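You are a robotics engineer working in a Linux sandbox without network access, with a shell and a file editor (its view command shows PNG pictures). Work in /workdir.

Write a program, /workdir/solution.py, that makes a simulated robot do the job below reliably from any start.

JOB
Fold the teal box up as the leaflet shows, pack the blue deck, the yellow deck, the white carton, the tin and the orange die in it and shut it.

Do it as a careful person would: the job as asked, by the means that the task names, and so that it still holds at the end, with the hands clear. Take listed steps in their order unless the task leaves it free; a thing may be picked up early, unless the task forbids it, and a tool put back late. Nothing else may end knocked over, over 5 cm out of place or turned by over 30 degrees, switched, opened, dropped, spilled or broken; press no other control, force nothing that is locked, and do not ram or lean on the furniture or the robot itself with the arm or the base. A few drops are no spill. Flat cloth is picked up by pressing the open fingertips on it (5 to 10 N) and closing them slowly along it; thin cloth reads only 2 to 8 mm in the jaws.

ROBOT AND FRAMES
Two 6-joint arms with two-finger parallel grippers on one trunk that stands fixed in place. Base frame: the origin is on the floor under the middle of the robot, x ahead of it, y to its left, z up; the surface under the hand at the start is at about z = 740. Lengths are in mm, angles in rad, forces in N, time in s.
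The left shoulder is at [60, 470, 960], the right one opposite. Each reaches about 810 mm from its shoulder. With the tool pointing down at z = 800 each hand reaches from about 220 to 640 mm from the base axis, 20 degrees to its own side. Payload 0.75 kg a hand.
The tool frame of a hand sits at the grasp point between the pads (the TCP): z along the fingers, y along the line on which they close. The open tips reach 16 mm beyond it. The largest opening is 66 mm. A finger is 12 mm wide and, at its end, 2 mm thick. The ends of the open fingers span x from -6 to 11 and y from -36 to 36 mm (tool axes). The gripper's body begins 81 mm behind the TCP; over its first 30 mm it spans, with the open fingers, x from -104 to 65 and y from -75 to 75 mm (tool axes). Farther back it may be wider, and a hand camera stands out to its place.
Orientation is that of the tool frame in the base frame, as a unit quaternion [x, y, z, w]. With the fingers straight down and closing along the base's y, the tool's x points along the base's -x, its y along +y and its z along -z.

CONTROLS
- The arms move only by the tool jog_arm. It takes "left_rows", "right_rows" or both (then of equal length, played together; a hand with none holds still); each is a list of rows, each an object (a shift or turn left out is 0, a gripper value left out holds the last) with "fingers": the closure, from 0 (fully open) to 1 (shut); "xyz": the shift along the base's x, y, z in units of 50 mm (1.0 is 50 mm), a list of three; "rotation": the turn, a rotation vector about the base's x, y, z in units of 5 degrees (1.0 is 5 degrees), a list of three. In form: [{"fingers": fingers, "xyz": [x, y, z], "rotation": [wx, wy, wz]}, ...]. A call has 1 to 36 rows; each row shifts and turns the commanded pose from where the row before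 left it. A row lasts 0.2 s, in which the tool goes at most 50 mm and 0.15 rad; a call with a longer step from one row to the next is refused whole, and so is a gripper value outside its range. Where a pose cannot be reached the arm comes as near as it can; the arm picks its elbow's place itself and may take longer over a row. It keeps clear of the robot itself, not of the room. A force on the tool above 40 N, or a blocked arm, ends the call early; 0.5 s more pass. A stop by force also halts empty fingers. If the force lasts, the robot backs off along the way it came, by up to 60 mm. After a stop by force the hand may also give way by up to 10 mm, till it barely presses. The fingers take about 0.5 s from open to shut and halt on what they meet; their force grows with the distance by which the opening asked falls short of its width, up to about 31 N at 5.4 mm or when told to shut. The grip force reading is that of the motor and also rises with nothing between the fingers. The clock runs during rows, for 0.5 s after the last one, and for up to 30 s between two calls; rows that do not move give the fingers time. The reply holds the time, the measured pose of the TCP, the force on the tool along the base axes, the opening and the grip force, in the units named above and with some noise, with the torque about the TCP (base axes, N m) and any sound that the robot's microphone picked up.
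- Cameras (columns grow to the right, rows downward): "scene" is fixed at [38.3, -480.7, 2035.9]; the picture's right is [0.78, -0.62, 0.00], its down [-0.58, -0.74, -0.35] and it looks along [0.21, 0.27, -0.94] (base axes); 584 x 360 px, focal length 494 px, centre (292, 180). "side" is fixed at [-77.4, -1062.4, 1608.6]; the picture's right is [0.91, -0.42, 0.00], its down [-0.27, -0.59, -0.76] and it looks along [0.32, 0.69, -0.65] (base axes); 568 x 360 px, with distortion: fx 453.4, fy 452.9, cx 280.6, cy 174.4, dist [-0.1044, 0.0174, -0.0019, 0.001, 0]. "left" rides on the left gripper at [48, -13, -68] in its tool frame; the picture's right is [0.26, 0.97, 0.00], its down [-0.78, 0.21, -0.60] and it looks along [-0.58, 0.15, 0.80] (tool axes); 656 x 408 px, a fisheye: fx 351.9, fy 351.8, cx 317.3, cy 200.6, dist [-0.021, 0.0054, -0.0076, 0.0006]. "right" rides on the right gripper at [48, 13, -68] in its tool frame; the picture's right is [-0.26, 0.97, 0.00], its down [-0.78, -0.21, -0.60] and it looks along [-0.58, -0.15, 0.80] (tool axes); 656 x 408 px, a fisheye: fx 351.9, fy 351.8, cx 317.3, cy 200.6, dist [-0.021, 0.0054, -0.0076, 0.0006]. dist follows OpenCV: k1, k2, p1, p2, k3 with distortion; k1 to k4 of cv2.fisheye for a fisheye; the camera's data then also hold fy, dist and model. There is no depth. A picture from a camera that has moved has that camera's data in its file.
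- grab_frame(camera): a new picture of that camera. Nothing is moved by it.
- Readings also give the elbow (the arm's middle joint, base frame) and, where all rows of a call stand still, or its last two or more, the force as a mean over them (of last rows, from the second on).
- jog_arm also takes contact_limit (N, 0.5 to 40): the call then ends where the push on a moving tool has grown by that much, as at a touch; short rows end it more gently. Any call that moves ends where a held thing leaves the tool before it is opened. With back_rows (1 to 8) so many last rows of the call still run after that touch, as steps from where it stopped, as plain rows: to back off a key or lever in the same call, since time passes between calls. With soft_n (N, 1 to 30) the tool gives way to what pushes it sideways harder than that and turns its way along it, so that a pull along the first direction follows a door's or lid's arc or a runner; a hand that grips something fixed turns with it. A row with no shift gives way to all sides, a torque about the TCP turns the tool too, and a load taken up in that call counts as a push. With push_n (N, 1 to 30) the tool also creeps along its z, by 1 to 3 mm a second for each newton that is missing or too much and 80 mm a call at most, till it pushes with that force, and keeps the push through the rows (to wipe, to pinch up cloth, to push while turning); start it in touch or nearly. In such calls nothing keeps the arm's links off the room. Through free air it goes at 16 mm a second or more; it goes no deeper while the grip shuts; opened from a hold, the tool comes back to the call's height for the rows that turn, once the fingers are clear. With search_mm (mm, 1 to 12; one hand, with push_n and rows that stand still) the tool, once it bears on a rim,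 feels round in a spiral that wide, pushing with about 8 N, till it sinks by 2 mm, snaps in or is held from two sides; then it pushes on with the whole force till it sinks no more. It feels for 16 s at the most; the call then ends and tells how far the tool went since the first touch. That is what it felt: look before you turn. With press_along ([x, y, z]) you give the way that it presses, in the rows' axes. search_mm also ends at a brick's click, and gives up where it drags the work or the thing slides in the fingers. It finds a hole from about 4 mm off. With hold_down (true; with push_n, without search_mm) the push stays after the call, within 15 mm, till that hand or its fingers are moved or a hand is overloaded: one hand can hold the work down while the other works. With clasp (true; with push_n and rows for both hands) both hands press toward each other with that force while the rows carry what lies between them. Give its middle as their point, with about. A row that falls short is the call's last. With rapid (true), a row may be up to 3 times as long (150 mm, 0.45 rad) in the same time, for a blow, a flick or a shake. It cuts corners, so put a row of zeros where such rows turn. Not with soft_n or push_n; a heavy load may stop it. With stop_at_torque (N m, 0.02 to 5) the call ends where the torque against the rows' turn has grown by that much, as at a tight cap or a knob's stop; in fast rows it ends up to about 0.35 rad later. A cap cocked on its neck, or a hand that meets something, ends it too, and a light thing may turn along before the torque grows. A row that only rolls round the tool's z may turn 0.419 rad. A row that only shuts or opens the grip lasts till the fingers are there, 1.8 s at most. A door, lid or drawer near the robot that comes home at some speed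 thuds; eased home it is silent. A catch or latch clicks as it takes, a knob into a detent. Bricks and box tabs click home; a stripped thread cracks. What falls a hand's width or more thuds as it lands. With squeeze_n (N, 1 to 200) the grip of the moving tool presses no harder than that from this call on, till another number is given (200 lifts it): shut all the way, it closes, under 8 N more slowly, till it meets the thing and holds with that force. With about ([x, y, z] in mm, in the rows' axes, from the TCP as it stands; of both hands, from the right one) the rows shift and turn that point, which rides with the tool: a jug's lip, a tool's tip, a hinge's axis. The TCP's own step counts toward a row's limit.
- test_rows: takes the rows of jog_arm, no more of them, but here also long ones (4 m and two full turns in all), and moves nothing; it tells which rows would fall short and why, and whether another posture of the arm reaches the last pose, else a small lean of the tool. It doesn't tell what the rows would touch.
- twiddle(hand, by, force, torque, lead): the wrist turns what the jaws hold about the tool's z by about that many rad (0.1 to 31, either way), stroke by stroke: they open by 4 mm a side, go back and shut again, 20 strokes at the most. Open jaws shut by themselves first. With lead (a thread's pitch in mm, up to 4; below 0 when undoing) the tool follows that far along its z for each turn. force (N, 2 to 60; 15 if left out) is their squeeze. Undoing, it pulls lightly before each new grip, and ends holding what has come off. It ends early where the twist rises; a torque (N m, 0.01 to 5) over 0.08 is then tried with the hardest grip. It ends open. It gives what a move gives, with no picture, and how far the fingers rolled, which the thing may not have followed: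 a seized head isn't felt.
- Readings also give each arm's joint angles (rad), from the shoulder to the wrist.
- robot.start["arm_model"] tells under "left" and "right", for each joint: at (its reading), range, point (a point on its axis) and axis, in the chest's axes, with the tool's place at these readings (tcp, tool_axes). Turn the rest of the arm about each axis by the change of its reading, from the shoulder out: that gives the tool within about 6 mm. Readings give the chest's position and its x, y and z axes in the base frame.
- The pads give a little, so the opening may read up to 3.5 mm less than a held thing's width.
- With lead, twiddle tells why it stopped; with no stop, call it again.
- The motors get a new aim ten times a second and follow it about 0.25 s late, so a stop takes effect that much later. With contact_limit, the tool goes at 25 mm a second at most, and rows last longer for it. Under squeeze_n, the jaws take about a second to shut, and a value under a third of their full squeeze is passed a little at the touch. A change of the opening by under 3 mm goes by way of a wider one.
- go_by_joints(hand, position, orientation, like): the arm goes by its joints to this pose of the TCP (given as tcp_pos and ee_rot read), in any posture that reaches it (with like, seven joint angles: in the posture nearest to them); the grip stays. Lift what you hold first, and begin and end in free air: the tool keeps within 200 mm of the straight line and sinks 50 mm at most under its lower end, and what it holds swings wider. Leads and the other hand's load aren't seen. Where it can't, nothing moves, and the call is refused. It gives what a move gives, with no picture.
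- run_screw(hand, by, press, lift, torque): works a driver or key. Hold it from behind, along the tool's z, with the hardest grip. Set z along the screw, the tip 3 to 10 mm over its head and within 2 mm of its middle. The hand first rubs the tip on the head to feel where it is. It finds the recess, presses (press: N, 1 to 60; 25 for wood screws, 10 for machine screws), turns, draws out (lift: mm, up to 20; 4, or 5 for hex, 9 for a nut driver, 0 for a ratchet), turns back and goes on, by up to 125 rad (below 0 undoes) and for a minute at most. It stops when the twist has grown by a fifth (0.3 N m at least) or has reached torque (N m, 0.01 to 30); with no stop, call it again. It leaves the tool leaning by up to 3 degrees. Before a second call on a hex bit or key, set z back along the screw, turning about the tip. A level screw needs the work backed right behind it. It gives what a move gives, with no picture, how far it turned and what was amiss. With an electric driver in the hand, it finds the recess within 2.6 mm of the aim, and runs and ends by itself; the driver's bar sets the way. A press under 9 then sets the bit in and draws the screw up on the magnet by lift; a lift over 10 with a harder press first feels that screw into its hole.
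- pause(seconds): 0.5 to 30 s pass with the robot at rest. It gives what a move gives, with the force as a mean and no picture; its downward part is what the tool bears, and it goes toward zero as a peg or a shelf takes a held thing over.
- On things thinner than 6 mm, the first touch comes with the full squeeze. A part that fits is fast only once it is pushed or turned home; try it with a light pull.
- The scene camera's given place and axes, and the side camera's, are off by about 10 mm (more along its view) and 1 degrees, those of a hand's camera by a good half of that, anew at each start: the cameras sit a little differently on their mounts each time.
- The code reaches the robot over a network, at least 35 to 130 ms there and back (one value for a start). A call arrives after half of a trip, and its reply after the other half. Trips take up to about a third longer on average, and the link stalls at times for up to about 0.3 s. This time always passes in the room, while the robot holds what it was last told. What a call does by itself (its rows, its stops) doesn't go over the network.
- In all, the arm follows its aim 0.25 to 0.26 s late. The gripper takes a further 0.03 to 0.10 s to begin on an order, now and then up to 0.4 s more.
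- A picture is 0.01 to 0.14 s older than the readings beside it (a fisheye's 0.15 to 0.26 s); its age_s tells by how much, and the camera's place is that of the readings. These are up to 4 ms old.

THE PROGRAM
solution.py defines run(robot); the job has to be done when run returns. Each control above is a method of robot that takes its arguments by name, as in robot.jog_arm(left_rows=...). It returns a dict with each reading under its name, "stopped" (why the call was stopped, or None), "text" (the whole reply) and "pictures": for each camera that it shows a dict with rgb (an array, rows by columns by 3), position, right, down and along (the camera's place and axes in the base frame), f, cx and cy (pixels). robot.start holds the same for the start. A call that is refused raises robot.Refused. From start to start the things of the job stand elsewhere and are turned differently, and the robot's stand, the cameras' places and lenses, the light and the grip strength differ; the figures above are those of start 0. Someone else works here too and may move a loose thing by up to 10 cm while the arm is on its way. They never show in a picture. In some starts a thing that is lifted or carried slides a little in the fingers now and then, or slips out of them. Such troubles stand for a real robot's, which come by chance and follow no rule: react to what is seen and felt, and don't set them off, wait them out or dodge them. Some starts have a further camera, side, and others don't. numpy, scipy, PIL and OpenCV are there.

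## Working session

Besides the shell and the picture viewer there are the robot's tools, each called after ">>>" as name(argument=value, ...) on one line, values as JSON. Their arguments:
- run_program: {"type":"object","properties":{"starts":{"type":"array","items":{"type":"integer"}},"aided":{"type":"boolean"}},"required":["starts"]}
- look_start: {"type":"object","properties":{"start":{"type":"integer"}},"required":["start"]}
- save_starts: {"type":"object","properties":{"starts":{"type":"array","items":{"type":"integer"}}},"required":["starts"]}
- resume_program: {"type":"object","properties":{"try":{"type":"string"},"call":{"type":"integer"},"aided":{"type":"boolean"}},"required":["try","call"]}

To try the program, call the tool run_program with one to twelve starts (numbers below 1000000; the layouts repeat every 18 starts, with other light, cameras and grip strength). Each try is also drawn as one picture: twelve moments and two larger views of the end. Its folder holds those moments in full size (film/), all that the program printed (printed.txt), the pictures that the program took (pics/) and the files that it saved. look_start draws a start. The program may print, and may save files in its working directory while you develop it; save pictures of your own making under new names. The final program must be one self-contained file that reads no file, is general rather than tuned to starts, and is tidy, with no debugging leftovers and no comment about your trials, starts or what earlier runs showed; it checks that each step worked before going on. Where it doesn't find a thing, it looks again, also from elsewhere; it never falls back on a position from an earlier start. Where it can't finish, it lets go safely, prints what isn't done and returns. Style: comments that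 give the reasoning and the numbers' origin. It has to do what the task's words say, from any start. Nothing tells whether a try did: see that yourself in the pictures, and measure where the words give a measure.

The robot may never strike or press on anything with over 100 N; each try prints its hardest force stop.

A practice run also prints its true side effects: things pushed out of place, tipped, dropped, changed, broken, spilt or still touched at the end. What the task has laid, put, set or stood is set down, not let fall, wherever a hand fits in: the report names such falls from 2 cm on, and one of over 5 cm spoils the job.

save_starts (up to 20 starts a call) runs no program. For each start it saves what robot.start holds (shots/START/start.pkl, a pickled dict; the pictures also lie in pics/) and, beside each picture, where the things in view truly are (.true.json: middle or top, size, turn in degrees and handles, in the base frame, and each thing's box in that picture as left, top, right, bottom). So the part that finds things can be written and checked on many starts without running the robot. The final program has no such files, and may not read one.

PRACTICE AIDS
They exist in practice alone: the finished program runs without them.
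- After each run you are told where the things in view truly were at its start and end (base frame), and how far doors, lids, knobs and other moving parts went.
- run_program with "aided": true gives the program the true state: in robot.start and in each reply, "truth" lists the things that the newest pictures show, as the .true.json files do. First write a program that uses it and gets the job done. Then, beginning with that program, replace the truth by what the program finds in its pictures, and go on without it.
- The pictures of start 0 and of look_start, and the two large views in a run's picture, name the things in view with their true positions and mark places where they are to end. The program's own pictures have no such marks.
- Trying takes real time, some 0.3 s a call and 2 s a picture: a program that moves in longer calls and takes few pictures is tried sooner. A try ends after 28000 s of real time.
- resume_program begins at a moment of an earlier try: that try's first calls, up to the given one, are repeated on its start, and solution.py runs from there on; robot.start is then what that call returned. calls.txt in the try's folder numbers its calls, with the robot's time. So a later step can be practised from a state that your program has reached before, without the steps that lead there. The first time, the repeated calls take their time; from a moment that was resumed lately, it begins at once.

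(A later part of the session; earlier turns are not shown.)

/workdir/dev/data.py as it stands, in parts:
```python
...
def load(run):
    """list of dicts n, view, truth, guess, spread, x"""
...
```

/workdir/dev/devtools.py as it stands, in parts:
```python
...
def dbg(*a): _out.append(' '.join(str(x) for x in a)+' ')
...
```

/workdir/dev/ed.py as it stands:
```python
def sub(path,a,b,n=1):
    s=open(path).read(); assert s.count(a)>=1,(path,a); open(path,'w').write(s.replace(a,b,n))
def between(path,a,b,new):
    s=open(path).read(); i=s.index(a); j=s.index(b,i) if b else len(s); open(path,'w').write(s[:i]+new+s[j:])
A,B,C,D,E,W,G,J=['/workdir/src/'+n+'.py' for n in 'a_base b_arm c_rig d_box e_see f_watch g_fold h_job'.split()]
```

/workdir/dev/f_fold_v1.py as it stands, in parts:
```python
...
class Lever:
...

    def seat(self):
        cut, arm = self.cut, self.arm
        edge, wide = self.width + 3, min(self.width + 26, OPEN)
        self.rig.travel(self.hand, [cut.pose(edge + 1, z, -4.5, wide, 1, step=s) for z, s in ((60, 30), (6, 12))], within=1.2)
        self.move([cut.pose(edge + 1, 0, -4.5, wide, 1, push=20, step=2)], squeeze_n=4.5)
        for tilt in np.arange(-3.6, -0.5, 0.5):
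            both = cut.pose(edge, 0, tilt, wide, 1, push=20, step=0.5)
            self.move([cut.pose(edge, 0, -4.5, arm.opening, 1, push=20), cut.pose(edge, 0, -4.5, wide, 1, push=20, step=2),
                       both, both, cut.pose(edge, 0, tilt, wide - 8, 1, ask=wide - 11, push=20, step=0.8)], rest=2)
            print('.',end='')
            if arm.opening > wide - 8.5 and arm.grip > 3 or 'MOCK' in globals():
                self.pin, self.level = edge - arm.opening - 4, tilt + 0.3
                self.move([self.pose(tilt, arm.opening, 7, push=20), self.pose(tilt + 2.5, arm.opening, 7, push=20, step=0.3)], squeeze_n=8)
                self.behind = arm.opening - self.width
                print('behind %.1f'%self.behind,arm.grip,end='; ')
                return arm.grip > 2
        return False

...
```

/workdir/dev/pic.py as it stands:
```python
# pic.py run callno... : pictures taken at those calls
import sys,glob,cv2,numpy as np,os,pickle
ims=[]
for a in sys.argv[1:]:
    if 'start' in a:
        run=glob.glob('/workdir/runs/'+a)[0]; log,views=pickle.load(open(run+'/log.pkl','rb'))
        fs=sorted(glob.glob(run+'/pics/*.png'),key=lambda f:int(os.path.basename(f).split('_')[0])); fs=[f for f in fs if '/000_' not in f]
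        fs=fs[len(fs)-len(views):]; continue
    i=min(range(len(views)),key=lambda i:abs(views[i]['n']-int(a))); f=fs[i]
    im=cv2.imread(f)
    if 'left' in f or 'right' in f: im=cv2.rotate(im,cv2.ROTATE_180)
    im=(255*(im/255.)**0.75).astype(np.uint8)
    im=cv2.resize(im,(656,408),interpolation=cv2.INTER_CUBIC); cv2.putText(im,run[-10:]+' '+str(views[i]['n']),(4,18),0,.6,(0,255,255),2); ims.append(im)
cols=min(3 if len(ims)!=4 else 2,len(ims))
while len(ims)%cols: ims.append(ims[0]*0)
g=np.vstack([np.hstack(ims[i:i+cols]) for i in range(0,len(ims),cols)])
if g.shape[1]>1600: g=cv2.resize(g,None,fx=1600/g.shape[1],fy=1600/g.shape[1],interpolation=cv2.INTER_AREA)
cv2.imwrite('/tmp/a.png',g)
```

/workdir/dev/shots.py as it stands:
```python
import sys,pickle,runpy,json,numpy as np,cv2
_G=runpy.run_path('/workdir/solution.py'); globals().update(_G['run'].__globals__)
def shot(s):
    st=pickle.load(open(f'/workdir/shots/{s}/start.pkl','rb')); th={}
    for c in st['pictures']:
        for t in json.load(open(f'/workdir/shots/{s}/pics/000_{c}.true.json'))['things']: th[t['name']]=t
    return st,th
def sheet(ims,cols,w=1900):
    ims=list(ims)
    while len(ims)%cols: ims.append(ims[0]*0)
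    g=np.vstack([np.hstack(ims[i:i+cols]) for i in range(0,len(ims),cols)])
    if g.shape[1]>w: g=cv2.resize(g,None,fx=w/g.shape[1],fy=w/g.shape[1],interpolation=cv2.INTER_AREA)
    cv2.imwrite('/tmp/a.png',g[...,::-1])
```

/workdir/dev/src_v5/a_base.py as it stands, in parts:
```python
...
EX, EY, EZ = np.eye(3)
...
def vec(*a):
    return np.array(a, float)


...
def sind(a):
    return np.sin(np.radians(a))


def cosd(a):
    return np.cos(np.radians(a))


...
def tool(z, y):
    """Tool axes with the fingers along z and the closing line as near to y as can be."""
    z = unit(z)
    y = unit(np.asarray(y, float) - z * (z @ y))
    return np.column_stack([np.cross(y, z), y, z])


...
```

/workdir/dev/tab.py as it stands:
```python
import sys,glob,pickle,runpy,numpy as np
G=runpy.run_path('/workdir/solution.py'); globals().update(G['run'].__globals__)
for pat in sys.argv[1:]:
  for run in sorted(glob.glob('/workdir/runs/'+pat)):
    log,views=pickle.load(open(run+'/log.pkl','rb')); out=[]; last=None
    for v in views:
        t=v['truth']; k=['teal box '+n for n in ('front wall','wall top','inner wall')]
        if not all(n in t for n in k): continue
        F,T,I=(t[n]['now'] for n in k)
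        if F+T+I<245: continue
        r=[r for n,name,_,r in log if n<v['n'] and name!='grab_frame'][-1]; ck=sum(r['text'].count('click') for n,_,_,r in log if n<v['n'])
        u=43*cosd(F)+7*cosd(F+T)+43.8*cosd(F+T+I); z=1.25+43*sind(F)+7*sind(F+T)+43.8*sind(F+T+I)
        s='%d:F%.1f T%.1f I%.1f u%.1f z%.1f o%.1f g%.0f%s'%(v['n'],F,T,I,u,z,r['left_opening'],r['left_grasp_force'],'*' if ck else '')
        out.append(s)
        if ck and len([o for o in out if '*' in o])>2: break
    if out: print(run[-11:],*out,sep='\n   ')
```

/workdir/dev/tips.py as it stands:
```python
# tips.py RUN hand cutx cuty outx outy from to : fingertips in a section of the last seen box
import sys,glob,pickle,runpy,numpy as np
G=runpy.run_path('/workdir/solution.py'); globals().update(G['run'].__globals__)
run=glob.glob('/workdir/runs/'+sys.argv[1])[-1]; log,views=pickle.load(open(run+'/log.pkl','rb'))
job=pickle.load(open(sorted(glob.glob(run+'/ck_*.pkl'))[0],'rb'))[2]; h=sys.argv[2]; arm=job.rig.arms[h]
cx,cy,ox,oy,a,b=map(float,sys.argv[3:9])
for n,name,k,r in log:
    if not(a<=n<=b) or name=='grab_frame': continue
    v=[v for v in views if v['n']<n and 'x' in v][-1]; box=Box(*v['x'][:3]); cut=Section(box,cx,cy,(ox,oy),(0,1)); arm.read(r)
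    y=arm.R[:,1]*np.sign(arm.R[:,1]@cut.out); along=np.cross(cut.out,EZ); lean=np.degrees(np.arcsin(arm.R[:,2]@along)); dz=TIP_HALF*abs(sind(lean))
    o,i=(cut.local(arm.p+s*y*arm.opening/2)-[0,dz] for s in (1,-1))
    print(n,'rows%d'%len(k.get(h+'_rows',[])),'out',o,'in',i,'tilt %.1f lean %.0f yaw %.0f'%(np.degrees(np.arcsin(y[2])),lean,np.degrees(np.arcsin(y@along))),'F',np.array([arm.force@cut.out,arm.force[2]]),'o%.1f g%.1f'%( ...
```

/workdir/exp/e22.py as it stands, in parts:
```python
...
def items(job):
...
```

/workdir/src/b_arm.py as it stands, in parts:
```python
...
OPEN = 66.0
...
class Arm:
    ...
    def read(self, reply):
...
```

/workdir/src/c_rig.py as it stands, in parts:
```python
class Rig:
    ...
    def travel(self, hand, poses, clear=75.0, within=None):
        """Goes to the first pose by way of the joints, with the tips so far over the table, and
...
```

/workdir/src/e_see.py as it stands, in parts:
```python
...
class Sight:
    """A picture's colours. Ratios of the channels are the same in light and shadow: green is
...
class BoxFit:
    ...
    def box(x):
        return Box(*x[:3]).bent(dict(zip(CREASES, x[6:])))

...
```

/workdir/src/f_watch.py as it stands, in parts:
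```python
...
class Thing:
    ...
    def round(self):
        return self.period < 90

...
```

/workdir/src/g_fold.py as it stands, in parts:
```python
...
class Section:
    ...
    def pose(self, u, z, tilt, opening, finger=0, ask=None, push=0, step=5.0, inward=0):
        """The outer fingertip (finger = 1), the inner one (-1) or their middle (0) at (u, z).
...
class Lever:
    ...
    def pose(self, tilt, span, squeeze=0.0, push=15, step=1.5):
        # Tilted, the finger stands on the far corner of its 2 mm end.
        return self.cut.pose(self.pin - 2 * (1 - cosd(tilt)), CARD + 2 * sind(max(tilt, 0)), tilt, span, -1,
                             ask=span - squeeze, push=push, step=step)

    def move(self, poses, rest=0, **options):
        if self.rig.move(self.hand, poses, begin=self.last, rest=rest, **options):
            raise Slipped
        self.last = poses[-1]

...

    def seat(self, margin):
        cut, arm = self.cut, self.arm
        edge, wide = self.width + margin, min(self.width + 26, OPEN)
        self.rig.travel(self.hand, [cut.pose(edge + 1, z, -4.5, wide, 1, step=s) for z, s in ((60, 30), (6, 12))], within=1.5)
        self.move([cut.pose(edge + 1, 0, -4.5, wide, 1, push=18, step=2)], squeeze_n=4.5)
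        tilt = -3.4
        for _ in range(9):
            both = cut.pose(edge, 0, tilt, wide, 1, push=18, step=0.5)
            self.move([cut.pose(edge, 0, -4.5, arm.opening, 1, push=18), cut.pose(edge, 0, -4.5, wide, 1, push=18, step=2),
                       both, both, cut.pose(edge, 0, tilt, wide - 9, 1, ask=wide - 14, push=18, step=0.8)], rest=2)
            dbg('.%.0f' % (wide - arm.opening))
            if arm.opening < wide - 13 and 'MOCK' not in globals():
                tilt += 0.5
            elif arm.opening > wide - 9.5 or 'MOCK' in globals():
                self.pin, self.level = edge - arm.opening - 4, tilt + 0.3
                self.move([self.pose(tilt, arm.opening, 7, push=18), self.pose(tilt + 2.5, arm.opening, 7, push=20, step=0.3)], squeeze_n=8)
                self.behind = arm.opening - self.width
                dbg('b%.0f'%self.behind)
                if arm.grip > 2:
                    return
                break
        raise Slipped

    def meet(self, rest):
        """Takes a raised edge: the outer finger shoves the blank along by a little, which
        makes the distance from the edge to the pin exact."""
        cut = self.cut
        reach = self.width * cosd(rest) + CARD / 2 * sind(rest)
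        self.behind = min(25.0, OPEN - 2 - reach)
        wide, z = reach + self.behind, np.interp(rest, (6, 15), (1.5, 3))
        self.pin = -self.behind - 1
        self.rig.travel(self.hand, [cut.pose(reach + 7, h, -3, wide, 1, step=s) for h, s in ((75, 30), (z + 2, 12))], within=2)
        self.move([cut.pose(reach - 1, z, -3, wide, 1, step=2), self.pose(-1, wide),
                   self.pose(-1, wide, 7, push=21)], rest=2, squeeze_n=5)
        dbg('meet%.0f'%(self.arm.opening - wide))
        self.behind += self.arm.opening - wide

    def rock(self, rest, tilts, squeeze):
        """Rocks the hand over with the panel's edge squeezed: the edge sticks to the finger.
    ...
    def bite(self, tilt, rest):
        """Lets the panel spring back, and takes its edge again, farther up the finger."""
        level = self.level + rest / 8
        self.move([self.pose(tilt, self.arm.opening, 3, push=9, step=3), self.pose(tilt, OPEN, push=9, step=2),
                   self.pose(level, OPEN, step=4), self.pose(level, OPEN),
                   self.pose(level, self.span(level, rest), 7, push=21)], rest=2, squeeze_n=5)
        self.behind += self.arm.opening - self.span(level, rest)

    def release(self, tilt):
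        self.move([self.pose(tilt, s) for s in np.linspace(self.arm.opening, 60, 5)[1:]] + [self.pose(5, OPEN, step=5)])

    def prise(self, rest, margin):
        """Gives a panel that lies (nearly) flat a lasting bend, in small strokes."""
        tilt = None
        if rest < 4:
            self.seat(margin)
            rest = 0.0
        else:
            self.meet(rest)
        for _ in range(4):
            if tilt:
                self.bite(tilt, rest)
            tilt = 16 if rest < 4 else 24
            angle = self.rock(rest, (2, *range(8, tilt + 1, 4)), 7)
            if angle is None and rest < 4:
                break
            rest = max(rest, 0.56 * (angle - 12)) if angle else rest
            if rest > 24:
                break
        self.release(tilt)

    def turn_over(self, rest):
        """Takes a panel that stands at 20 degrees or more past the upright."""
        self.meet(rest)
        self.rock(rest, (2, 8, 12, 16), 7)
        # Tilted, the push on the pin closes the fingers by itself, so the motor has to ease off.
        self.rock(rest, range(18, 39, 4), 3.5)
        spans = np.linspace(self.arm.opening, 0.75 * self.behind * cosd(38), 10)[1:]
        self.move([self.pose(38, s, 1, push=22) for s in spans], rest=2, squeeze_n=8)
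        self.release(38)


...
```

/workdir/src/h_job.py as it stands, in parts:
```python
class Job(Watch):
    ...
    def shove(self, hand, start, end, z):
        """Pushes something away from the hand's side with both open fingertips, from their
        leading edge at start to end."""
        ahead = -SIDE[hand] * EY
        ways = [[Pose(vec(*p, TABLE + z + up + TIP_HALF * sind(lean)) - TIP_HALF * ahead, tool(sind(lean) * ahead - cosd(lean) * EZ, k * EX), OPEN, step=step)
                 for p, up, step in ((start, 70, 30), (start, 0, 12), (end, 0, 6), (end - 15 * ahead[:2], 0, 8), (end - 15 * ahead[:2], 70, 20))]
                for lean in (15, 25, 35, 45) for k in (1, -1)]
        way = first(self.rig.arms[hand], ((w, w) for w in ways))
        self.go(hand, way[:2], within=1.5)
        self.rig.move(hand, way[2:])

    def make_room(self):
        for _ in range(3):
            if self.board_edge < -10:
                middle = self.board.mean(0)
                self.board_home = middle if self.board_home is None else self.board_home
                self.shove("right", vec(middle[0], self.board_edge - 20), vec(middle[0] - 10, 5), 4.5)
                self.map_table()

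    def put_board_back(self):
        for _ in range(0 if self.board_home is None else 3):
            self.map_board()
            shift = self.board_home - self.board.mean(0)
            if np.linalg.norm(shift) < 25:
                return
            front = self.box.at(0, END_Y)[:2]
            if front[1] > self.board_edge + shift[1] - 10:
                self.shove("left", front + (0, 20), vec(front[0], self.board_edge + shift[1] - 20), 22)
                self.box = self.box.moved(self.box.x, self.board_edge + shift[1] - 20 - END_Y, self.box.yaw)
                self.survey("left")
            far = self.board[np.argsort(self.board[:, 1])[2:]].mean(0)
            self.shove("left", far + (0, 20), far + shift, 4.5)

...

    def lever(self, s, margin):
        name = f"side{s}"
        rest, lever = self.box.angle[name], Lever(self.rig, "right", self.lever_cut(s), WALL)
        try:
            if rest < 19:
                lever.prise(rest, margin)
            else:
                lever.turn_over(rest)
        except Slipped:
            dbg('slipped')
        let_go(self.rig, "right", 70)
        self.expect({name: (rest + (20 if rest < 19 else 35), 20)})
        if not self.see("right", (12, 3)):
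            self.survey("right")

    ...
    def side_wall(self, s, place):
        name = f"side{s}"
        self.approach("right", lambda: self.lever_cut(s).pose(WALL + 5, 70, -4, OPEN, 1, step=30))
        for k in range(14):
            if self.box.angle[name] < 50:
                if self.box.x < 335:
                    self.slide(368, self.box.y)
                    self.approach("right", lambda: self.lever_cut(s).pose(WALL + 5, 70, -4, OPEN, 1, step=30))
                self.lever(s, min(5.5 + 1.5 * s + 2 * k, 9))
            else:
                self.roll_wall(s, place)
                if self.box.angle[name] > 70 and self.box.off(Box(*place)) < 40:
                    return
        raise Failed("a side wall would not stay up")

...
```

```bash
cd /workdir; cat > /tmp/e3.py <<'EOF'
exec(open('/workdir/dev/ed.py').read())
between(G,"    def seat(self, margin):","    def meet(self, rest):",'''    def seat(self, margin):
        """Sets the outer fingertip on the table beside a flat panel. Closing at a slight tilt
        brings the inner one down on the blank, which it draws up to the outer one."""
        cut, arm, edge = self.cut, self.arm, self.width + margin
        self.rig.travel(self.hand, [cut.pose(edge + 1, z, -4.5, OPEN, 1, step=s) for z, s in ((60, 30), (6, 12))], within=1.5)
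        self.move([cut.pose(edge + 1, 0, -4.5, OPEN, 1, push=18, step=2)], squeeze_n=4.5)
        for self.level in np.arange(-3, -0.5, 0.35):
            both = cut.pose(edge, 0, self.level, OPEN, 1, push=18, step=0.5)
            self.move([cut.pose(edge, 0, -4.5, arm.opening, 1, push=18), cut.pose(edge, 0, -4.5, OPEN, 1, push=18, step=2),
                       both, both, cut.pose(edge, 0, self.level, OPEN - 11, 1, ask=OPEN - 16, push=18, step=0.8)], rest=2)
            dbg('.%.0f/%.0f' % (OPEN - arm.opening, arm.grip))
            if arm.opening > OPEN - 13.3 or 'MOCK' in globals():
                self.pin = edge - arm.opening - 5
                return
        raise Slipped

    def lift(self):
        """The first stroke, in one gentle move, as the finger has only the card's thickness to hold on to."""
        wide, poses = self.arm.opening, []
        for tilt in (*np.arange(self.level, 5.5), 8, 12, 16):
            poses.append(self.pose(tilt, wide, 8, push=20, step=1))
            self.pin -= 0.5
        self.move(poses, squeeze_n=8)
        self.behind, self.level = self.arm.opening - self.width + 1, self.level + 0.3
        dbg('b%.0f/%.0f' % (self.behind, self.arm.grip))
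        return self.arm.grip > 1.5 and self.arm.opening > wide - 6

''')
between(G,"        tilt = None\n        if rest < 4:","    def turn_over(self, rest):",'''        tilt = None
        if rest < 10:
            self.seat(margin)
            tilt, rest = 16, 7
            if not self.lift():
                return self.release(tilt)
        else:
            self.meet(rest)
        for _ in range(3):
            if tilt:
                self.bite(tilt, rest)
            tilt = 24
            angle = self.rock(rest, (2, *range(8, tilt + 1, 4)), 7)
            rest = max(rest, 0.56 * (angle - 12)) if angle else rest
            if rest > 24 or self.behind < 6:
                break
        self.release(tilt)

''')
sub(J,"""def lever(self, s, margin):""","""def lever(self, s):""")
sub(J,"lever.prise(rest, margin)","lever.prise(rest)")
sub(J,"self.lever(s, min(5.5 + 1.5 * s + 2 * k, 9))","self.lever(s)")
sub(J,"        for k in range(14):\n            if self.box.angle[name] < 50:","        for _ in range(14):\n            if self.box.angle[name] < 50:")
sub(G,"def prise(self, rest, margin):","def prise(self, rest):")
sub(G,"self.seat(margin)","self.seat()")
sub(G,"def seat(self, margin):","def seat(self):")
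sub(G,"self.width + margin","self.width + 8")
sub(J,"""tool(sind(lean) * ahead - cosd(lean) * EZ, k * EX), OPEN, step=step)
                 for p, up, step in ((start, 70, 30), (start, 0, 12), (end, 0, 6), (end - 15 * ahead[:2], 0, 8), (end - 15 * ahead[:2], 70, 20))]""",
"""tool(sind(lean) * ahead - cosd(lean) * EZ, k * EX), OPEN,
                      -6 * EZ * (z + up == 0), step)
                 for p, up, step in ((start, 70, 30), (start, 6, 12), (start, 0, 2), (end, 0, 6), (end - 15 * ahead[:2], 4, 8), (end - 15 * ahead[:2], 70, 20))]""")
sub(J,"vec(middle[0] - 10, 5), 4.5)","vec(middle[0] - 10, 10), 0)")
sub(J,"far + shift, 4.5)","far + shift, 0)")
EOF
python3 /tmp/e3.py; python3 dev/tab.py '067_*' | cut -c1-60 | paste -sd' ' | sed 's#/\?067_start#\n#g; s/  */ /g' | cut -c1-420; sed -n '/== ears/,$p' runs/067_start12/trace.txt | cut -c1-200
```

```text
0 198:F88.5 T94.3 I64.6 u-22.7 z3.5 o18.5 g27 234:F89.4 T70.3 I104.3 u-10.7 z3.1 o11.0 g24 236:F89.7 T70.0 I107.3 u-8.6 z2.9 o10.6 g7 238:F90.0 T78.1 I102.3 u-6.5 z1.9 o8.9 g20 240:F89.6 T78.9 I101.6 u-6.5 z1.8 o8.8 g20 242:F89.7 T81.1 I99.4 u-6.5 z1.6 o8.9 g16* 244:F89.8 T81.1 I99.4 u-6.5 z1.6 o8.9 g17* 247:F89.3 T82.6 I96.4 u-7.7 z1.5 o66.0 g0* 
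11 229:F88.5 T96.3 I61.7 u-23.3 z3.5 o19.7 g19 250:F90.0 T70.5 I109.6 u-6.5 z2.8 o8.4 g21 252:F89.9 T78.6 I101.8 u-6.6 z1.8 o9.3 g6 254:F90.0 T79.8 I100.7 u-6.5 z1.7 o8.6 g14* 256:F89.5 T81.1 I99.4 u-6.5 z1.6 o9.2 g8* 259:F89.4 T80.9 I98.1 u-7.7 z1.6 o66.3 g0* 
14 270:F88.5 T93.3 I66.1 u-22.3 z3.4 o19.0 g25 306:F90.1 T69.9 I110.2 u-6.5 z2.8 o8.9 g31 308:F89.6 T80.1 I100.4 u-6.5 z1.7 o9.3 g7* 311:F89.4 T80.0 I98.9 u-7.7 z1.8 o66.1 g0* 315:F90.6 T80.0 I98.9 u-7.7 z1.6 o0.0 g24* 
2 207:F89.9 T71.2 I109.0 u-6.5 z2.7 o9.1 g11 209:F89.8 T74.6 I105.7 u-6.5 z2.3 o9.1 g12 211:F89.8 T78.4 I102.0 u-6.5 z1.9 o9.1 g13 213:F89.6 T80.4 I100.0 u-6.6 z1.7 o9.2 g12* 216:F89.4 T80.6 I98.3 u-7.7 z1.7 o66.1 g0* 223:F90.6 T80.6 I98.3 u-7.8 z1.5 o0.1 g20* 
3 190:F89.9 T71.4 I108.8 u-6.5 z2.7 o8.9 g8 192:F89.6 T78.7 I101.7 u-6.6 z1.9 o8.9 g9 194:F89.7 T79.9 I100.6 u-6.5 z1.7 o8.8 g12* 196:F90.0 T80.0 I100.5 u-6.5 z1.7 o8.9 g12* 199:F89.4 T79.9 I99.0 u-7.7 z1.8 o65.8 g0* 
4 357:F90.0 T69.7 I110.4 u-6.5 z2.9 o8.1 g33 359:F89.6 T80.3 I100.2 u-6.5 z1.7 o9.0 g7* 362:F89.4 T80.0 I98.9 u-7.7 z1.8 o65.7 g0* 365:F89.4 T80.0 I98.9 u-7.7 z1.8 o0.0 g25* 
9 206:F90.0 T70.9 I109.3 u-6.5 z2.7 o8.7 g25 208:F89.7 T80.2 I100.3 u-6.5 z1.7 o8.9 g7* 211:F89.4 T80.1 I98.8 u-7.7 z1.7 o66.0 g0* 215:F90.5 T80.1 I98.8 u-7.7 z1.6 o0.0 g24*
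== ears 276 t=928
g1.7 g1.7 [285l -58,156,114 o66 SEE 0.96/994 dz-1 e-7,-4,-1 s--5 | 403,-163,0 s-=89 ]
[294l -54,84,85 o66 F-4,6,2 | 397,-170,0 s-=78 I=7 T=8 F=57 fe+=80 ]
FAILED the right arm can't reach [ 288. -130.  757.]
```

```bash
cd /workdir; for s in 2 3; do echo "--- $s"; sed -n '/== set_down/,$p' runs/067_start$s/trace.txt | cut -c1-260; done
```

```text
--- 2
== set_down 326 t=968
<blue 0.73 125,257,-87 e0,-3,0 > left 20 w52 [336l 38,25,62 o52 SEE 0.70/614 dz-3 e4,-1,0 B-8 P-6 | 350,-102,-1 B=37 be+=89 ]
[339l 39,27,84 o66 SEE 0.90/869 dz-3 e3,-2,0 B-8 P-6 | 350,-102,-1 ]
<blue 0.71 34,21,1 e1,3,1 > <blue 0.85 35,17,0 e2,-1,0 > right 0 w52 [351r 34,-21,58 o52 BLIND 0.57/825 dz-0 e4,1,0 B-8 | 349,-102,0 ]
[354r 36,-36,91 o66 BLIND 0.58/905 dz-0 e4,1,0 B-8 L+10 | 349,-102,0 ]
<blue 0.87 34,-37,1 e2,-1,1 > <yell 0.78 127,157,88 e-1,-3,1 > left 26 w52 [363l -35,-14,61 o52 SEE 0.81/482 dz-2 e3,-3,0 B-7 P-6 | 349,-102,0 ]
[366l -33,-29,85 o66 SEE 0.96/974 dz-2 e3,-2,0 B-7 P-6 | 349,-103,0 ]
<yell 0.71 -32,-37,0 e2,0,1 > <whit 0.10 34,159,-86 e3,-2,-1 > <whit 0.82 37,159,-84 e6,-2,1 > <whit 0.09 37,159,-84 e6,-2,1 > <whit 0.82 37,159,-83 e6,-2,2 > <whit 0.09 37,159,-83 e6,-2,2 > <whit 0.84 37,158,-83 e6,-3,2 > <whit 0.09 37,158,-83 e6,-3,2 > <whit
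--- 3
== set_down 305 t=924
<blue 0.73 5,358,3 e7,0,-1 > left 20 w0 [313l 7,363,91 o66 SEE 0.91/718 dz-2 e0,-8,-2 B-7 L+9 | 346,-98,1 ]
<blue 0.90 19,318,-20 e6,0,-2 > <blue 0.76 20,320,-19 e7,2,-1 > left 20 w52 [322l 34,20,63 o52 SEE 0.79/668 dz-4 e0,-1,-1 B-7 | 346,-98,1 ]
[325l 41,30,90 o66 SEE 0.97/950 dz-4 e0,-2,-1 | 346,-98,1 ]
<blue 0.66 37,24,0 e-2,1,-1 > <blue 0.87 38,21,0 e-1,-2,-1 > right 0 w52   !! 333 row 8 (right): held thing left tool
[335r 40,9,97 o66 SEE 0.79/819 dz-0 e-1,-2,-1 B-6 | 346,-98,1 ]
<blue 0.90 41,22,0 e-1,-1,-1 > <blue 0.84 40,18,0 e-2,-5,-1 > right 0 w52 [346r 35,-25,59 o52 SEE 0.61/964 dz-1 e-1,-1,-1 B-7 | 346,-98,1 ]
[349r 35,-36,90 o66 SEE 0.63/999 dz-1 e-1,-1,-1 B-6 | 346,-98,1 ]
<blue 0.89 36,-33,0 e-1,-1,-1 > <yell 0.62 105,355,-3 e6,3,0 > left 20 w52 [357l -39,-21,64 o52 SEE 0.70/340 dz-4 e-1,1,-1 B-6 | 346,-98,1 ]
[360l -32,-29,88 o66 SEE 0.93/833 dz-4 e-1,-3,-1 B-6 | 346,-98,1 ]
<yell 0.73 -32,-36,0 e-2,0,-1 > <whit 0.77 103,255,4 e4,0,-2 > left 20 w40 [367l 44,39,72 o40 SEE 0.66/624 dz-4 e-1,-2,-1 | 346,-98,1 ]
[370l 50,35,86 o66 SEE 0.97/957 dz-4 e0,-1,-1 B-6 | 346,-98,1 ]
<whit 0.74 51,28,0 e-1,1,-1 > <tin 0.89 5,249,0 e4,-3,0 > left 0 w46 [377l -45,38,69 o46 SEE 1.00/1294 dz-4 e-1,-2,-1 B-6 | 346,-98,1 ]
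FAILED the left arm can't reach [301. -75. 830.]
```

```bash
cd /workdir; for a in "0 194 198" "0 230 236" "11 225 229" "14 266 270" "9 202 208" "3 186 192"; do set -- $a; echo start $1; python3 dev/tips.py 067_start$1 left -52 81.5 0 1 $2 $3 | cut -c1-130; done; python3 dev/pic.py 067_start2 $(python3 - <<'EOF'
import pickle,runpy
G=runpy.run_path('/workdir/solution.py')
log,views=pickle.load(open('/workdir/runs/067_start2/log.pkl','rb'))
print(*[v['n'] for v in views if v['n']>366][:2])
EOF
)
```

```text
start 0
194 rows20 out [4.7 9. ] in [-24.9   9.6] tilt -1.1 lean 10 yaw -1 F [-6.4  0.2] o29.6 g2.3  row 17 (left hand): the held 
195 rows0 out [4.9 9. ] in [-24.7   9.6] tilt -1.3 lean 10 yaw -1 F [-5.2 -0.1] o29.6 g2.5  
196 rows3 out [ 6.2 12. ] in [-26.5  12.3] tilt -0.4 lean 10 yaw -1 F [4.4 2.9] o32.7 g1.7  
197 rows15 out [ 5.  16.5] in [-13.5  16.8] tilt -0.9 lean 11 yaw -0 F [-8.7 -7.9] o18.5 g26.7 200 
start 0
230 rows5 out [ 7.2 10.3] in [-24.2  10.4] tilt -0.2 lean 10 yaw -1 F [-0.6  1.8] o31.4 g0.1  row 5 (left hand): the held t
231 rows0 out [ 6.1 10.3] in [-22.3  10.3] tilt -0.2 lean 10 yaw -1 F [0.1 0.7] o28.4 g4.0  
232 rows1 out [3.4 9.9] in [-25.  10.] tilt -0.3 lean 10 yaw -1 F [8.1 4.9] o28.4 g4.8  
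233 rows15 out [ 2.9 13.4] in [-8.1 13.4] tilt -0.2 lean 10 yaw -0 F [-2.  -6.5] o11.0 g23.7 200 
235 rows19 out [3.  7.4] in [-7.6  7.5] tilt -0.5 lean 10 yaw -1 F [ 1.  10.2] o10.6 g6.9 6 
start 11
225 rows20 out [ 6.4 10.4] in [-23.6  10.9] tilt -1.0 lean 10 yaw -1 F [-5.8  1.4] o30.0 g2.4  row 17 (left hand): the held 
226 rows0 out [ 6.9 10.3] in [-23.3  10.8] tilt -1.0 lean 9 yaw -1 F [-3.5  0.7] o30.2 g2.7  
227 rows3 out [ 6.7 10.2] in [-23.5  10.4] tilt -0.4 lean 10 yaw -1 F [8.5 3. ] o30.2 g4.0  
228 rows15 out [ 6.3 15.6] in [-13.4  15.8] tilt -0.6 lean 10 yaw -0 F [-7.4 -7.1] o19.7 g19.2 200 
start 14
266 rows1 out [ 2.  12.2] in [-24.2  12.3] tilt -0.1 lean 11 yaw -0 F [9.2 7.9] o26.2 g5.1  
267 rows15 out [ 2.3 11.4] in [-26.9  11.6] tilt -0.4 lean 10 yaw -0 F [-0.   0.3] o29.2 g1.9 200 row 3 (left hand): the held t
268 rows0 out [ 4.5 11.6] in [-26.5  11.7] tilt -0.1 lean 10 yaw -0 F [0.6 2.6] o31.1 g2.4  
269 rows12 out [ 2.9 14.8] in [-16.1  15.1] tilt -0.9 lean 10 yaw -0 F [-6.4 -7.3] o19.0 g25.3 200 
start 9
202 rows7 out [17.5 26.4] in [-24.6  69.9] tilt -46.0 lean 10 yaw 0 F [3.5 1.5] o60.5 g0.1  
203 rows6 out [ 6.6 15.1] in [-35.4  52.9] tilt -42.0 lean 10 yaw -0 F [3.2 4.5] o56.5 g0.8 25 
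204 rows20 out [3.8 0.3] in [-28.1   0.2] tilt 0.2 lean 10 yaw -0 F [2.5 9.3] o31.9 g15.9  
205 rows13 out [3.9 2.1] in [-4.8  2. ] tilt 0.7 lean 10 yaw -0 F [-1.8 -7.6] o8.7 g25.3 200 
207 rows19 out [4.3 0.7] in [-4.6  0.6] tilt 0.9 lean 10 yaw -1 F [ 2.7 21.3] o8.9 g6.9 6 
start 3
186 rows7 out [17.5 27.5] in [-23.8  70.5] tilt -46.2 lean 10 yaw -0 F [4.4 3.1] o59.7 g0.0  
187 rows6 out [ 7.  16.8] in [-35.   54.6] tilt -42.0 lean 11 yaw -1 F [3.  4.6] o56.5 g1.0 25 
188 rows20 out [ 4.1 -1. ] in [-25.3  -1.1] tilt 0.2 lean 10 yaw -1 F [5.1 5.7] o29.4 g2.5  
189 rows14 out [4.7 2.3] in [-4.2  2.2] tilt 0.8 lean 10 yaw -0 F [-1.7 -6.3] o8.9 g8.4 200 
191 rows19 out [ 3.7 -1.4] in [-5.2 -1.4] tilt 0.2 lean 10 yaw -1 F [ 6.7 16.6] o8.9 g9.0 6 
```

View /tmp/a.png

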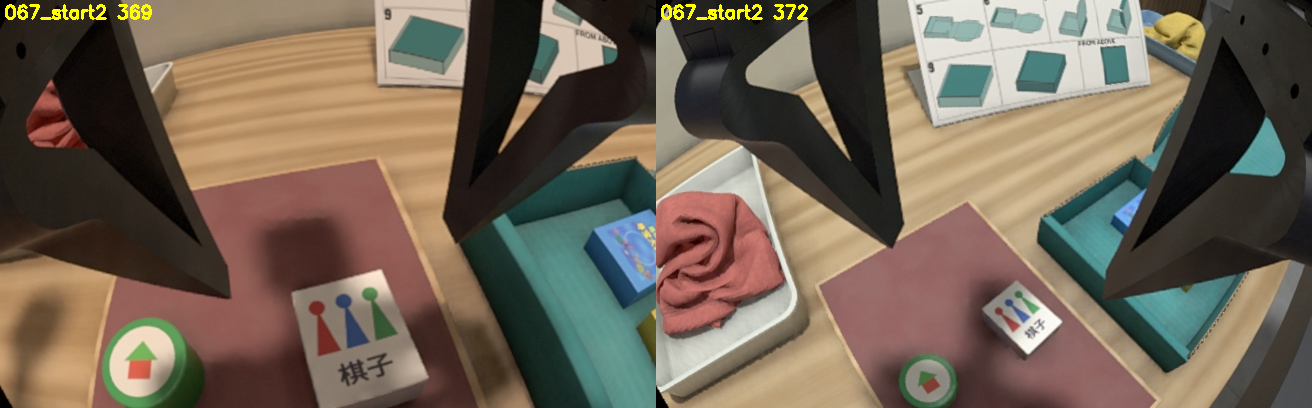

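```bash
cd /workdir; sed -n '/^def search_thing/,$p' src/e_see.py; sed -n '/^class Sight/,/^class Outline/p' src/e_see.py
```

```text
def search_thing(sight, thing, foot, reach, table_edge):
    """Where within reach of a foot point a thing's shape fits its colour best, with bare board,
    table or card round it. Gives x, y and yaw, and the share of the best score that could be."""
    own, bare = thing.colour(sight), maroon(sight) | wooden(sight) | sight.teal
    yaws = [thing.yaw] if thing.round else np.arange(0, thing.period, 10)
    # The shape as seen depends on the place, so the search is done over, more and more finely.
    for reach, cell, turns in ((reach, 2.0, (-8, -4, 0, 4, 8)), (15, 1.0, (-2, -1, 0, 1, 2)), (4, 0.8, ())):
        plan = Plan(sight, foot[:2] - reach - 120, foot[:2] + reach + 120, cell, foot[2] + thing.size[2])
        evidence = -plan.of(bare)
        # Filling each patch covers the print on it. Larger patches are the tubs or the leaflet.
        for patch in outlines(opened(plan.of(own) * (plan.places[..., 0] > table_edge + 20), 1)):
            if cell * max(cv2.minAreaRect(patch)[1]) < np.linalg.norm(thing.size) + 25:
                cv2.fillConvexPoly(evidence, cv2.convexHull(patch), 1.0)
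        place, share = plan.search(evidence, foot[:2], 70, lambda yaw: [thing.corners(foot, yaw)], yaws, 6, reach)
        foot, yaws = np.r_[place[:2], foot[2]], yaws if thing.round else place[2] + np.array(turns)
    return place, share
class Sight:
    """A picture's colours. Ratios of the channels are the same in light and shadow: green is
    log(G / R), blue is log(B / G). A colour cast shifts them by about 0.1."""

    def __init__(self, view):
        self.view = view
        smooth = cv2.GaussianBlur(view.rgb.astype(np.float32), (0, 0), 0.8)
        self.light = smooth.max(2)
        self.green, self.blue = np.moveaxis(np.diff(np.log(smooth + 8), axis=2), 2, 0)
        too_blue, too_yellow = self.blue - 0.45 * np.maximum(self.green, 0.3) - 0.08, -0.17 - self.blue
        self.tealness = self.green - 2 * np.maximum(np.maximum(too_blue, too_yellow), 0)
        robot = np.zeros(self.light.shape, np.uint8)
        for side in (-1, 1) if view.tips is not None else ():
            for hull in FINGER:
                corners = (np.array(hull) + [0, view.opening / 2, 0]) * [1, side, 1] @ view.tool.T + view.tips
                points = np.linspace(corners[:, None], corners[None], 8).reshape(-1, 3)
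                cv2.fillConvexPoly(robot, cv2.convexHull(view.project(points).astype(np.int32)), 1)
        arms = np.zeros_like(robot)
        for centre, radius in view.balls:
            d = centre - view.pos
            if unit(d) @ view.R[2] > 0.2:
                cv2.circle(arms, view.project(centre)[0].astype(int).tolist(), int(1.15 * view.f[0] * radius / np.linalg.norm(d)), 1, -1)
        # The arms are grey: what is coloured shows between their parts.
        grey = (np.abs(self.green) < 0.3) & (np.abs(self.blue - 0.08) < 0.25)
        self.hidden = (robot > 0) | (arms > 0) & grown(opened(grey, 1), 3)
        self.teal = (self.tealness > 0.33) & ~self.hidden

    def at(self, mask, uv, outside=False):
        u, v = np.round(np.moveaxis(uv, -1, 0)).astype(int)
        inside = (u > 1) & (v > 1) & (u < mask.shape[1] - 2) & (v < mask.shape[0] - 2)
        return np.where(inside, mask[v * inside, u * inside], outside)

    def edges(self, level, strength):
        """Where the level drops most steeply, and in which direction."""
        du, dv = (cv2.Sobel(cv2.GaussianBlur(level, (0, 0), 0.7), cv2.CV_32F, *d) / 8 for d in ((1, 0), (0, 1)))
        ridge = cv2.Canny(*((d * 100 / strength).astype(np.int16) for d in (du, dv)), 60, 100, L2gradient=True)
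        v, u = np.nonzero((ridge > 0) & ~self.hidden)
        slope = np.hypot(du, dv)
        normals = -np.column_stack([du[v, u], dv[v, u]]) / slope[v, u, None]
        uv, steps = np.column_stack([u, v]), vec(-1, 0, 1)
        at = peak(np.nan_to_num(sample(slope, uv[:, None] + normals[:, None] * steps[:, None])), steps)[0]
        return uv + normals * at[:, None], normals


class Outline:
class Sighting:
    """What a fit to the flat blank tells about the arm that took the picture."""

    def __init__(self, arm, fit):
        self.arm, self.q, self.fit = arm, arm.q.copy(), fit
        # The joints' play leaves about 2 mm and a third of a degree that no offset explains.
        spread = np.linalg.inv(fit.information)[:6, :6] + np.diag(vec(2, 2, 0.35, 2, 0.35, 0.35) ** 2)
        self.weights = np.linalg.inv(np.linalg.cholesky(spread))

    def errors(self, offset, place):
        """The fit that these joint offsets and this place of the blank would give, less the real one."""
        view, (p, R, _) = self.fit.view, self.arm.fk(self.q + offset)
        wrong = view.tool @ R.T
        lean = np.cross(EZ, wrong[:, 2])
        level = exp_rot(-lean) @ wrong
        x, y, z = level @ (vec(*place[:2], TABLE) - p) + view.tips
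        yaw = place[2] + np.degrees(np.arctan2(level[1, 0], level[0, 0]))
        return self.weights @ (np.r_[x, y, yaw, z - TABLE, np.degrees(lean[:2])] - self.fit.x[:6])


def calibrate_joints(arms, sightings, place):
    """Sets the joints' offsets so that all pictures show one blank, flat on the table. Gives the
    blank's place and the worst error that is left (in standard deviations)."""
    def errors(x):
        offsets = dict(zip(arms, x[3:].reshape(2, 6)))
        return np.concatenate([s.errors(offsets[s.arm], x[:3]) for s in sightings] + [x[3:] / 0.04, (x[:3] - place) / 100])
    fit = least_squares(errors, np.concatenate([place] + [arm.offset for arm in arms]), loss="soft_l1", x_scale="jac")
    for arm, offset in zip(arms, fit.x[3:].reshape(2, 6)):
        arm.offset = offset
    return fit.x[:3], np.abs(fit.fun).max()


class Plan:
    """A picture drawn onto a level plane, in square cells."""

    def __init__(self, sight, low, high, cell, z=TABLE):
        self.sight, self.low, self.cell, self.z = sight, vec(*low), cell, z
        self.places = np.moveaxis(np.mgrid[low[0]:high[0]:cell, low[1]:high[1]:cell], 0, 2)
        points = np.insert(self.places.astype(float), 2, z, axis=2)
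        self.uv = sight.view.project(points.reshape(-1, 3)).reshape(self.places.shape)
        self.known = ~sight.at(sight.hidden, self.uv, True)

    def of(self, image):
        return (self.sight.at(image, self.uv) * self.known).astype(np.float32)

    def stencil(self, shapes, centre, size):
        """The cells that these convex shapes cover as the camera sees them."""
        eye, mask = self.sight.view.pos, np.zeros((2 * size + 1,) * 2, np.uint8)
        for corners in shapes:
            flat = eye + (corners - eye) * ((self.z - eye[2]) / np.minimum(corners[:, 2:] - eye[2], -20))
            cells = (flat[:, :2] - centre) / self.cell + size
            cv2.fillConvexPoly(mask, cv2.convexHull((16 * cells[:, ::-1]).astype(np.int32)), 1, shift=4)
        return mask

    def search(self, evidence, centre, radius, shapes, yaws, band, reach=np.inf):
        """The place and yaw at which shapes(yaw), drawn about the centre, cover the most evidence
        and have the least in a band round them. Also gives the share of the best that could be."""
        size, best = int((radius + band) / self.cell), (-np.inf,)
        padded, afar = np.pad(evidence, size), np.linalg.norm(self.places - centre, axis=2) > reach
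        for yaw in yaws:
            inside = self.stencil(shapes(yaw), centre, size)
            weights = 1.7 * inside.astype(np.float32) - 0.7 * grown(inside, int(band / self.cell))
            scores = cv2.matchTemplate(padded, weights.astype(np.float32), cv2.TM_CCORR) - 1e6 * afar
            cell = np.unravel_index(scores.argmax(), scores.shape)
            best = max(best, (scores.max(), scores.max() / np.abs(weights).sum(), *self.places[cell], yaw))
        return vec(*best[2:]), best[1]


WORKSPACE = (150, -720), (760, 560)
BOARD = 9.0     # its thickness


def search_box(sight, box, yaws, area=WORKSPACE):
    """Where the box with its present folds best covers what is teal."""
    plan = Plan(sight, *area, 4)

    def shapes(yaw):
        frames = Box(box.x, box.y, yaw).bent(box.angle).frames()
        return [np.pad(PANELS[name][3], ((0, 0), (0, 1))) @ R.T + t for name, (R, t) in frames.items()]
    return plan.search(plan.of(2.0 * sight.teal - 1), vec(box.x, box.y), 340, shapes, yaws, 20)


def block(centre, size, yaw, foot):
    """The corners of an upright block."""
    corners = np.mgrid[-0.5:1, -0.5:1, 0:2].reshape(3, -1).T * size
    return corners @ turn(EZ, yaw).T + vec(*centre, foot)


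def maroon(sight):
    return (sight.green < -0.22) & (sight.green > -0.58) & (sight.blue - 0.6 * sight.green > 0.03)


def wooden(sight):
    return (sight.green < -0.05) & (sight.green > -0.38) & (sight.blue < -0.14) & (sight.blue > -0.52)


def find_board(sight):
    """The corners of the board: the largest maroon patch, and its bare rim of 4 mm."""
    plan = Plan(sight, *WORKSPACE, 2, TABLE + BOARD)
    patches = outlines(opened(plan.of(maroon(sight)), 3))
    if not patches:
        raise Failed("the board can't be seen")
    centre, size, yaw = cv2.minAreaRect(max(patches, key=cv2.contourArea))
    return (plan.low + plan.cell * cv2.boxPoints((centre, np.add(size, 4), yaw))[:, ::-1]).astype(np.float32)


def table_edge(sight):
    """The x at which, seen from the robot, the grey floor gives way to the wood."""
    plan = Plan(sight, (150, -480), (360, 300), 4)
    wood = plan.of((sight.blue < -0.14) | sight.teal | maroon(sight)).sum(1) / (plan.known.sum(1) + 1)
    return 150 + 4 * np.argmin(np.cumsum(wood - 0.5))


def search_thing(sight, thing, foot, reach, table_edge):
    """Where within reach of a foot point a thing's shape fits its colour best, with bare board,
    table or card round it. Gives x, y and yaw, and the share of the best score that could be."""
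    own, bare = thing.colour(sight), maroon(sight) | wooden(sight) | sight.teal
    yaws = [thing.yaw] if thing.round else np.arange(0, thing.period, 10)
    # The shape as seen depends on the place, so the search is done over, more and more finely.
    for reach, cell, turns in ((reach, 2.0, (-8, -4, 0, 4, 8)), (15, 1.0, (-2, -1, 0, 1, 2)), (4, 0.8, ())):
        plan = Plan(sight, foot[:2] - reach - 120, foot[:2] + reach + 120, cell, foot[2] + thing.size[2])
        evidence = -plan.of(bare)
        # Filling each patch covers the print on it. Larger patches are the tubs or the leaflet.
        for patch in outlines(opened(plan.of(own) * (plan.places[..., 0] > table_edge + 20), 1)):
            if cell * max(cv2.minAreaRect(patch)[1]) < np.linalg.norm(thing.size) + 25:
                cv2.fillConvexPoly(evidence, cv2.convexHull(patch), 1.0)
        place, share = plan.search(evidence, foot[:2], 70, lambda yaw: [thing.corners(foot, yaw)], yaws, 6, reach)
        foot, yaws = np.r_[place[:2], foot[2]], yaws if thing.round else place[2] + np.array(turns)
    return place, share
```

```bash
cd /workdir; cat > /tmp/q.py <<'EOF'
exec(open('/workdir/dev/data.py').read())
import pickle
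log,views=pickle.load(open('/workdir/runs/067_start0/log.pkl','rb'))
for n,name,k,r in log:
    if n in (194,195,196):
        print(n,name,r['stopped']); print([ (key,np.sum([x['xyz'] for x in v],0)*50) for key,v in k.items() if 'rows' in key], r['left_tcp_pos'], r['right_tcp_pos'],r['left_wrist_force'],r['right_wrist_force'])
        if n==194: print(r['text'][:600])
    if n==193: print(n, r['left_tcp_pos'], r['right_tcp_pos'],r['left_wrist_force'],r['right_wrist_force'])
EOF
python3 /tmp/q.py; cat dev/data.py
```

```text
193 [334.4, -46.0, 788.5] [297.0, -172.0, 769.1] [-0.3, 1.8, 3.9] [-2.9, -4.4, 18.2]
194 jog_arm stopped in row 17 (left hand): the held thing left the tool; the commanded pose is now the measured one
[('left_rows', array([  5.3,  -3.5, -30.2]))] [342.9, -49.3, 768.9] [297.4, -172.1, 769.3] [4.1, -6.5, 0.2] [-0.6, 0.7, 0.5]
time: 606.8
left_tcp_pos: [342.9, -49.3, 768.9]
left_ee_rot: [-0.007, 0.996, 0.008, 0.088]
left_wrist_force: [4.1, -6.5, 0.2]
left_ft_torque: [0.0, -0.03, 0.09]
left_opening: 29.6
left_grasp_force: 2.3
left_joint angles: [1.127, 1.065, 0.0, 0.803, -0.176, 1.218, 1.199]
left_elbow: [184.9, 208.2, 1052.8]
right_tcp_pos: [297.4, -172.1, 769.3]
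right_ee_rot: [0.708, 0.657, 0.189, -0.175]
right_wrist_force: [-0.6, 0.7, 0.5]
right_ft_torque: [-0.25, 0.1, -0.04]
right_opening: 1.8
right_grasp_force: 30.8
right_joint angles: [0.712, 0.405, 0.0, 2.285, 1.403, 0.367, 1.037]
right_elbow: [191.6, -358.7, 
195 jog_arm None
[('right_rows', array([ -4.9,  -3.2, -10. ]))] [343.1, -49.0, 768.9] [297.7, -171.8, 769.0] [2.8, -5.2, -0.1] [-3.8, -5.5, 16.8]
196 jog_arm None
[('left_rows', array([-6.5, -4.5, -6.8]))] [342.9, -49.6, 771.9] [297.9, -171.8, 768.9] [-0.9, 4.4, 2.9] [-1.3, -4.4, 15.3]
exec(open('/workdir/dev/shots.py').read())
import glob,os
def load(run):
    """list of dicts n, view, truth, guess, spread, x"""
    run=sorted(glob.glob('/workdir/runs/'+run))[-1]
    log,views=pickle.load(open(run+'/log.pkl','rb'))
    fs=[f for f in sorted(glob.glob(run+'/pics/*.png'),key=lambda f:int(os.path.basename(f).split('_')[0])) if '/000_' not in f]
    for d,f in zip(views,fs[-len(views):]):
        v=View.__new__(View); v.__dict__.update(d['view']); assert v.name in f
        v.rgb=cv2.imread(f)[...,::-1].copy(); d['view']=v
    return views
def bright(v): return (255*(v.rgb/255.)**.7).astype(np.uint8).copy()
def dots(im,uv,c):
    for u in uv: cv2.circle(im,tuple(np.round(u).astype(int).tolist()),1,c,-1)
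def label(im,txt):
    im=cv2.resize(im,(656,408)); cv2.putText(im,txt,(4,20),0,.6,(255,255,255),2); return im
def draw(fit,x,txt=''):
    im=bright(fit.view); im[fit.sight.hidden]//=2
    for u in fit.uv.round().astype(int): im[min(u[1],im.shape[0]-1),min(u[0],im.shape[1]-1)]=(255,255,0)
    dots(im,fit.borders(x)[0],(255,0,0)); return label(im,txt)
def refit(d): return BoxFit(Sight(d['view']),BoxFit.box(d['guess']),d['spread'])
```

```bash
cd /workdir; cat > /tmp/q.py <<'EOF'
exec(open('/workdir/dev/data.py').read())
import pickle
for run in ('067_start0','067_start4','067_start14'):
    log,views=pickle.load(open('/workdir/runs/%s/log.pkl'%run,'rb'))
    L=[l for l in log if 'left_tcp_pos' in l[3]]
    for i,(n,name,k,r) in enumerate(L):
        if r['stopped']:
            print(run[-7:],n,r['stopped'][11:50],'|',*['%s %s F%.0f>%.0f>%.0f'%(h[0],np.array([L[j][3][h+'_tcp_pos'][2] for j in (i-1,i,i+1,i+2)]),*[L[j][3][h+'_wrist_force'][2] for j in (i-1,i,i+1)]) for h in ('left','right') if h+'_rows' not in k])
d=[v for v in load('067_start2') if v['n'] in (369,372)]
for v,pts in zip(d,([(360,330),(330,350),(400,380),(250,100),(300,80),(250,250)],[(365,320),(385,335),(250,260),(300,180)])):
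    s=Sight(v['view'])
    print([(p,round(float(s.green[p[1],p[0]]),2),round(float(s.blue[p[1],p[0]]),2),int(s.light[p[1],p[0]])) for p in pts])
EOF
python3 /tmp/q.py
```

```text
_start0 194 row 17 (left hand): the held thing left | r [769.1 769.3 769.  768.9] F18>0>17
_start0 228 row 15 (left hand): the held thing left | r [768.4 768.5 768.5 768.6] F11>1>8
_start0 230 row 5 (left hand): the held thing left  | r [768.5 768.6 768.5 768.5] F8>1>10
_start0 329 row 8 (right hand): the held thing left | l [773.4 773.3 773.4 773.4] F15>1>8
_start0 331 row 3 (right hand): the held thing left | l [773.4 773.4 773.4 773.7] F8>-0>1
_start0 332 row 1 (right hand): the held thing left | r [864.6 864.2 857.9 942.9] F0>-0>2
_start4 67 row 1 (right hand): the force on the to | l [997.9 997.9 997.9 997.9] F-0>0>0
_start4 424 row 12 (right hand): the held thing lef | l [769.6 769.9 769.8 769.7] F10>1>2
start14 262 row 15 (left hand): the held thing left | r [761.6 761.5 761.6 761.5] F21>4>11
start14 264 row 5 (left hand): the held thing left  | r [761.6 761.5 761.8 761.7] F11>2>9
start14 267 row 3 (left hand): the held thing left  | r [761.7 761.7 761.7 762.1] F11>3>10
start14 277 row 26 (left hand): the force on the to | r [761.4 761.7 761.7 761.5] F11>5>12
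start14 286 row 26 (left hand): the force on the to | r [761.4 761.4 761.3 761.5] F14>5>15
start14 372 row 9 (right hand): the held thing left | l [775.8 776.2 776.8 776.9] F12>-0>-0
start14 373 row 1 (right hand): the held thing left | r [845.4 845.3 846.5 848.4] F-1>-1>1
start14 374 row 2 (right hand): the held thing left | l [776.8 776.9 777.  776.9] F-0>1>-1
start14 375 row 3 (right hand): the held thing left | l [776.9 777.  776.9 776.9] F1>-1>-0
start14 396 row 8 (right hand): the held thing left | l [779.9 780.4 780.1 780.4] F11>1>0
start14 397 row 1 (right hand): the held thing left | r [856.  855.9 855.3 846.6] F-0>0>1
start14 398 row 3 (right hand): the held thing left | l [780.1 780.4 780.8 781. ] F0>0>-0
start14 408 row 10 (right hand): the held thing lef | l [787.7 788.5 787.4 787.2] F15>0>18
[((360, 330), -0.28, -0.39, 182), ((330, 350), -0.32, -0.46, 158), ((400, 380), -0.17, -0.26, 121), ((250, 100), -0.49, -0.11, 100), ((300, 80), 0.29, 0.47, 66), ((250, 250), -0.27, -0.38, 187)]
[((365, 320), 0.66, -0.04, 102), ((385, 335), -0.02, -0.04, 217), ((250, 260), -0.19, -0.35, 168), ((300, 180), -0.18, -0.32, 163)]
```

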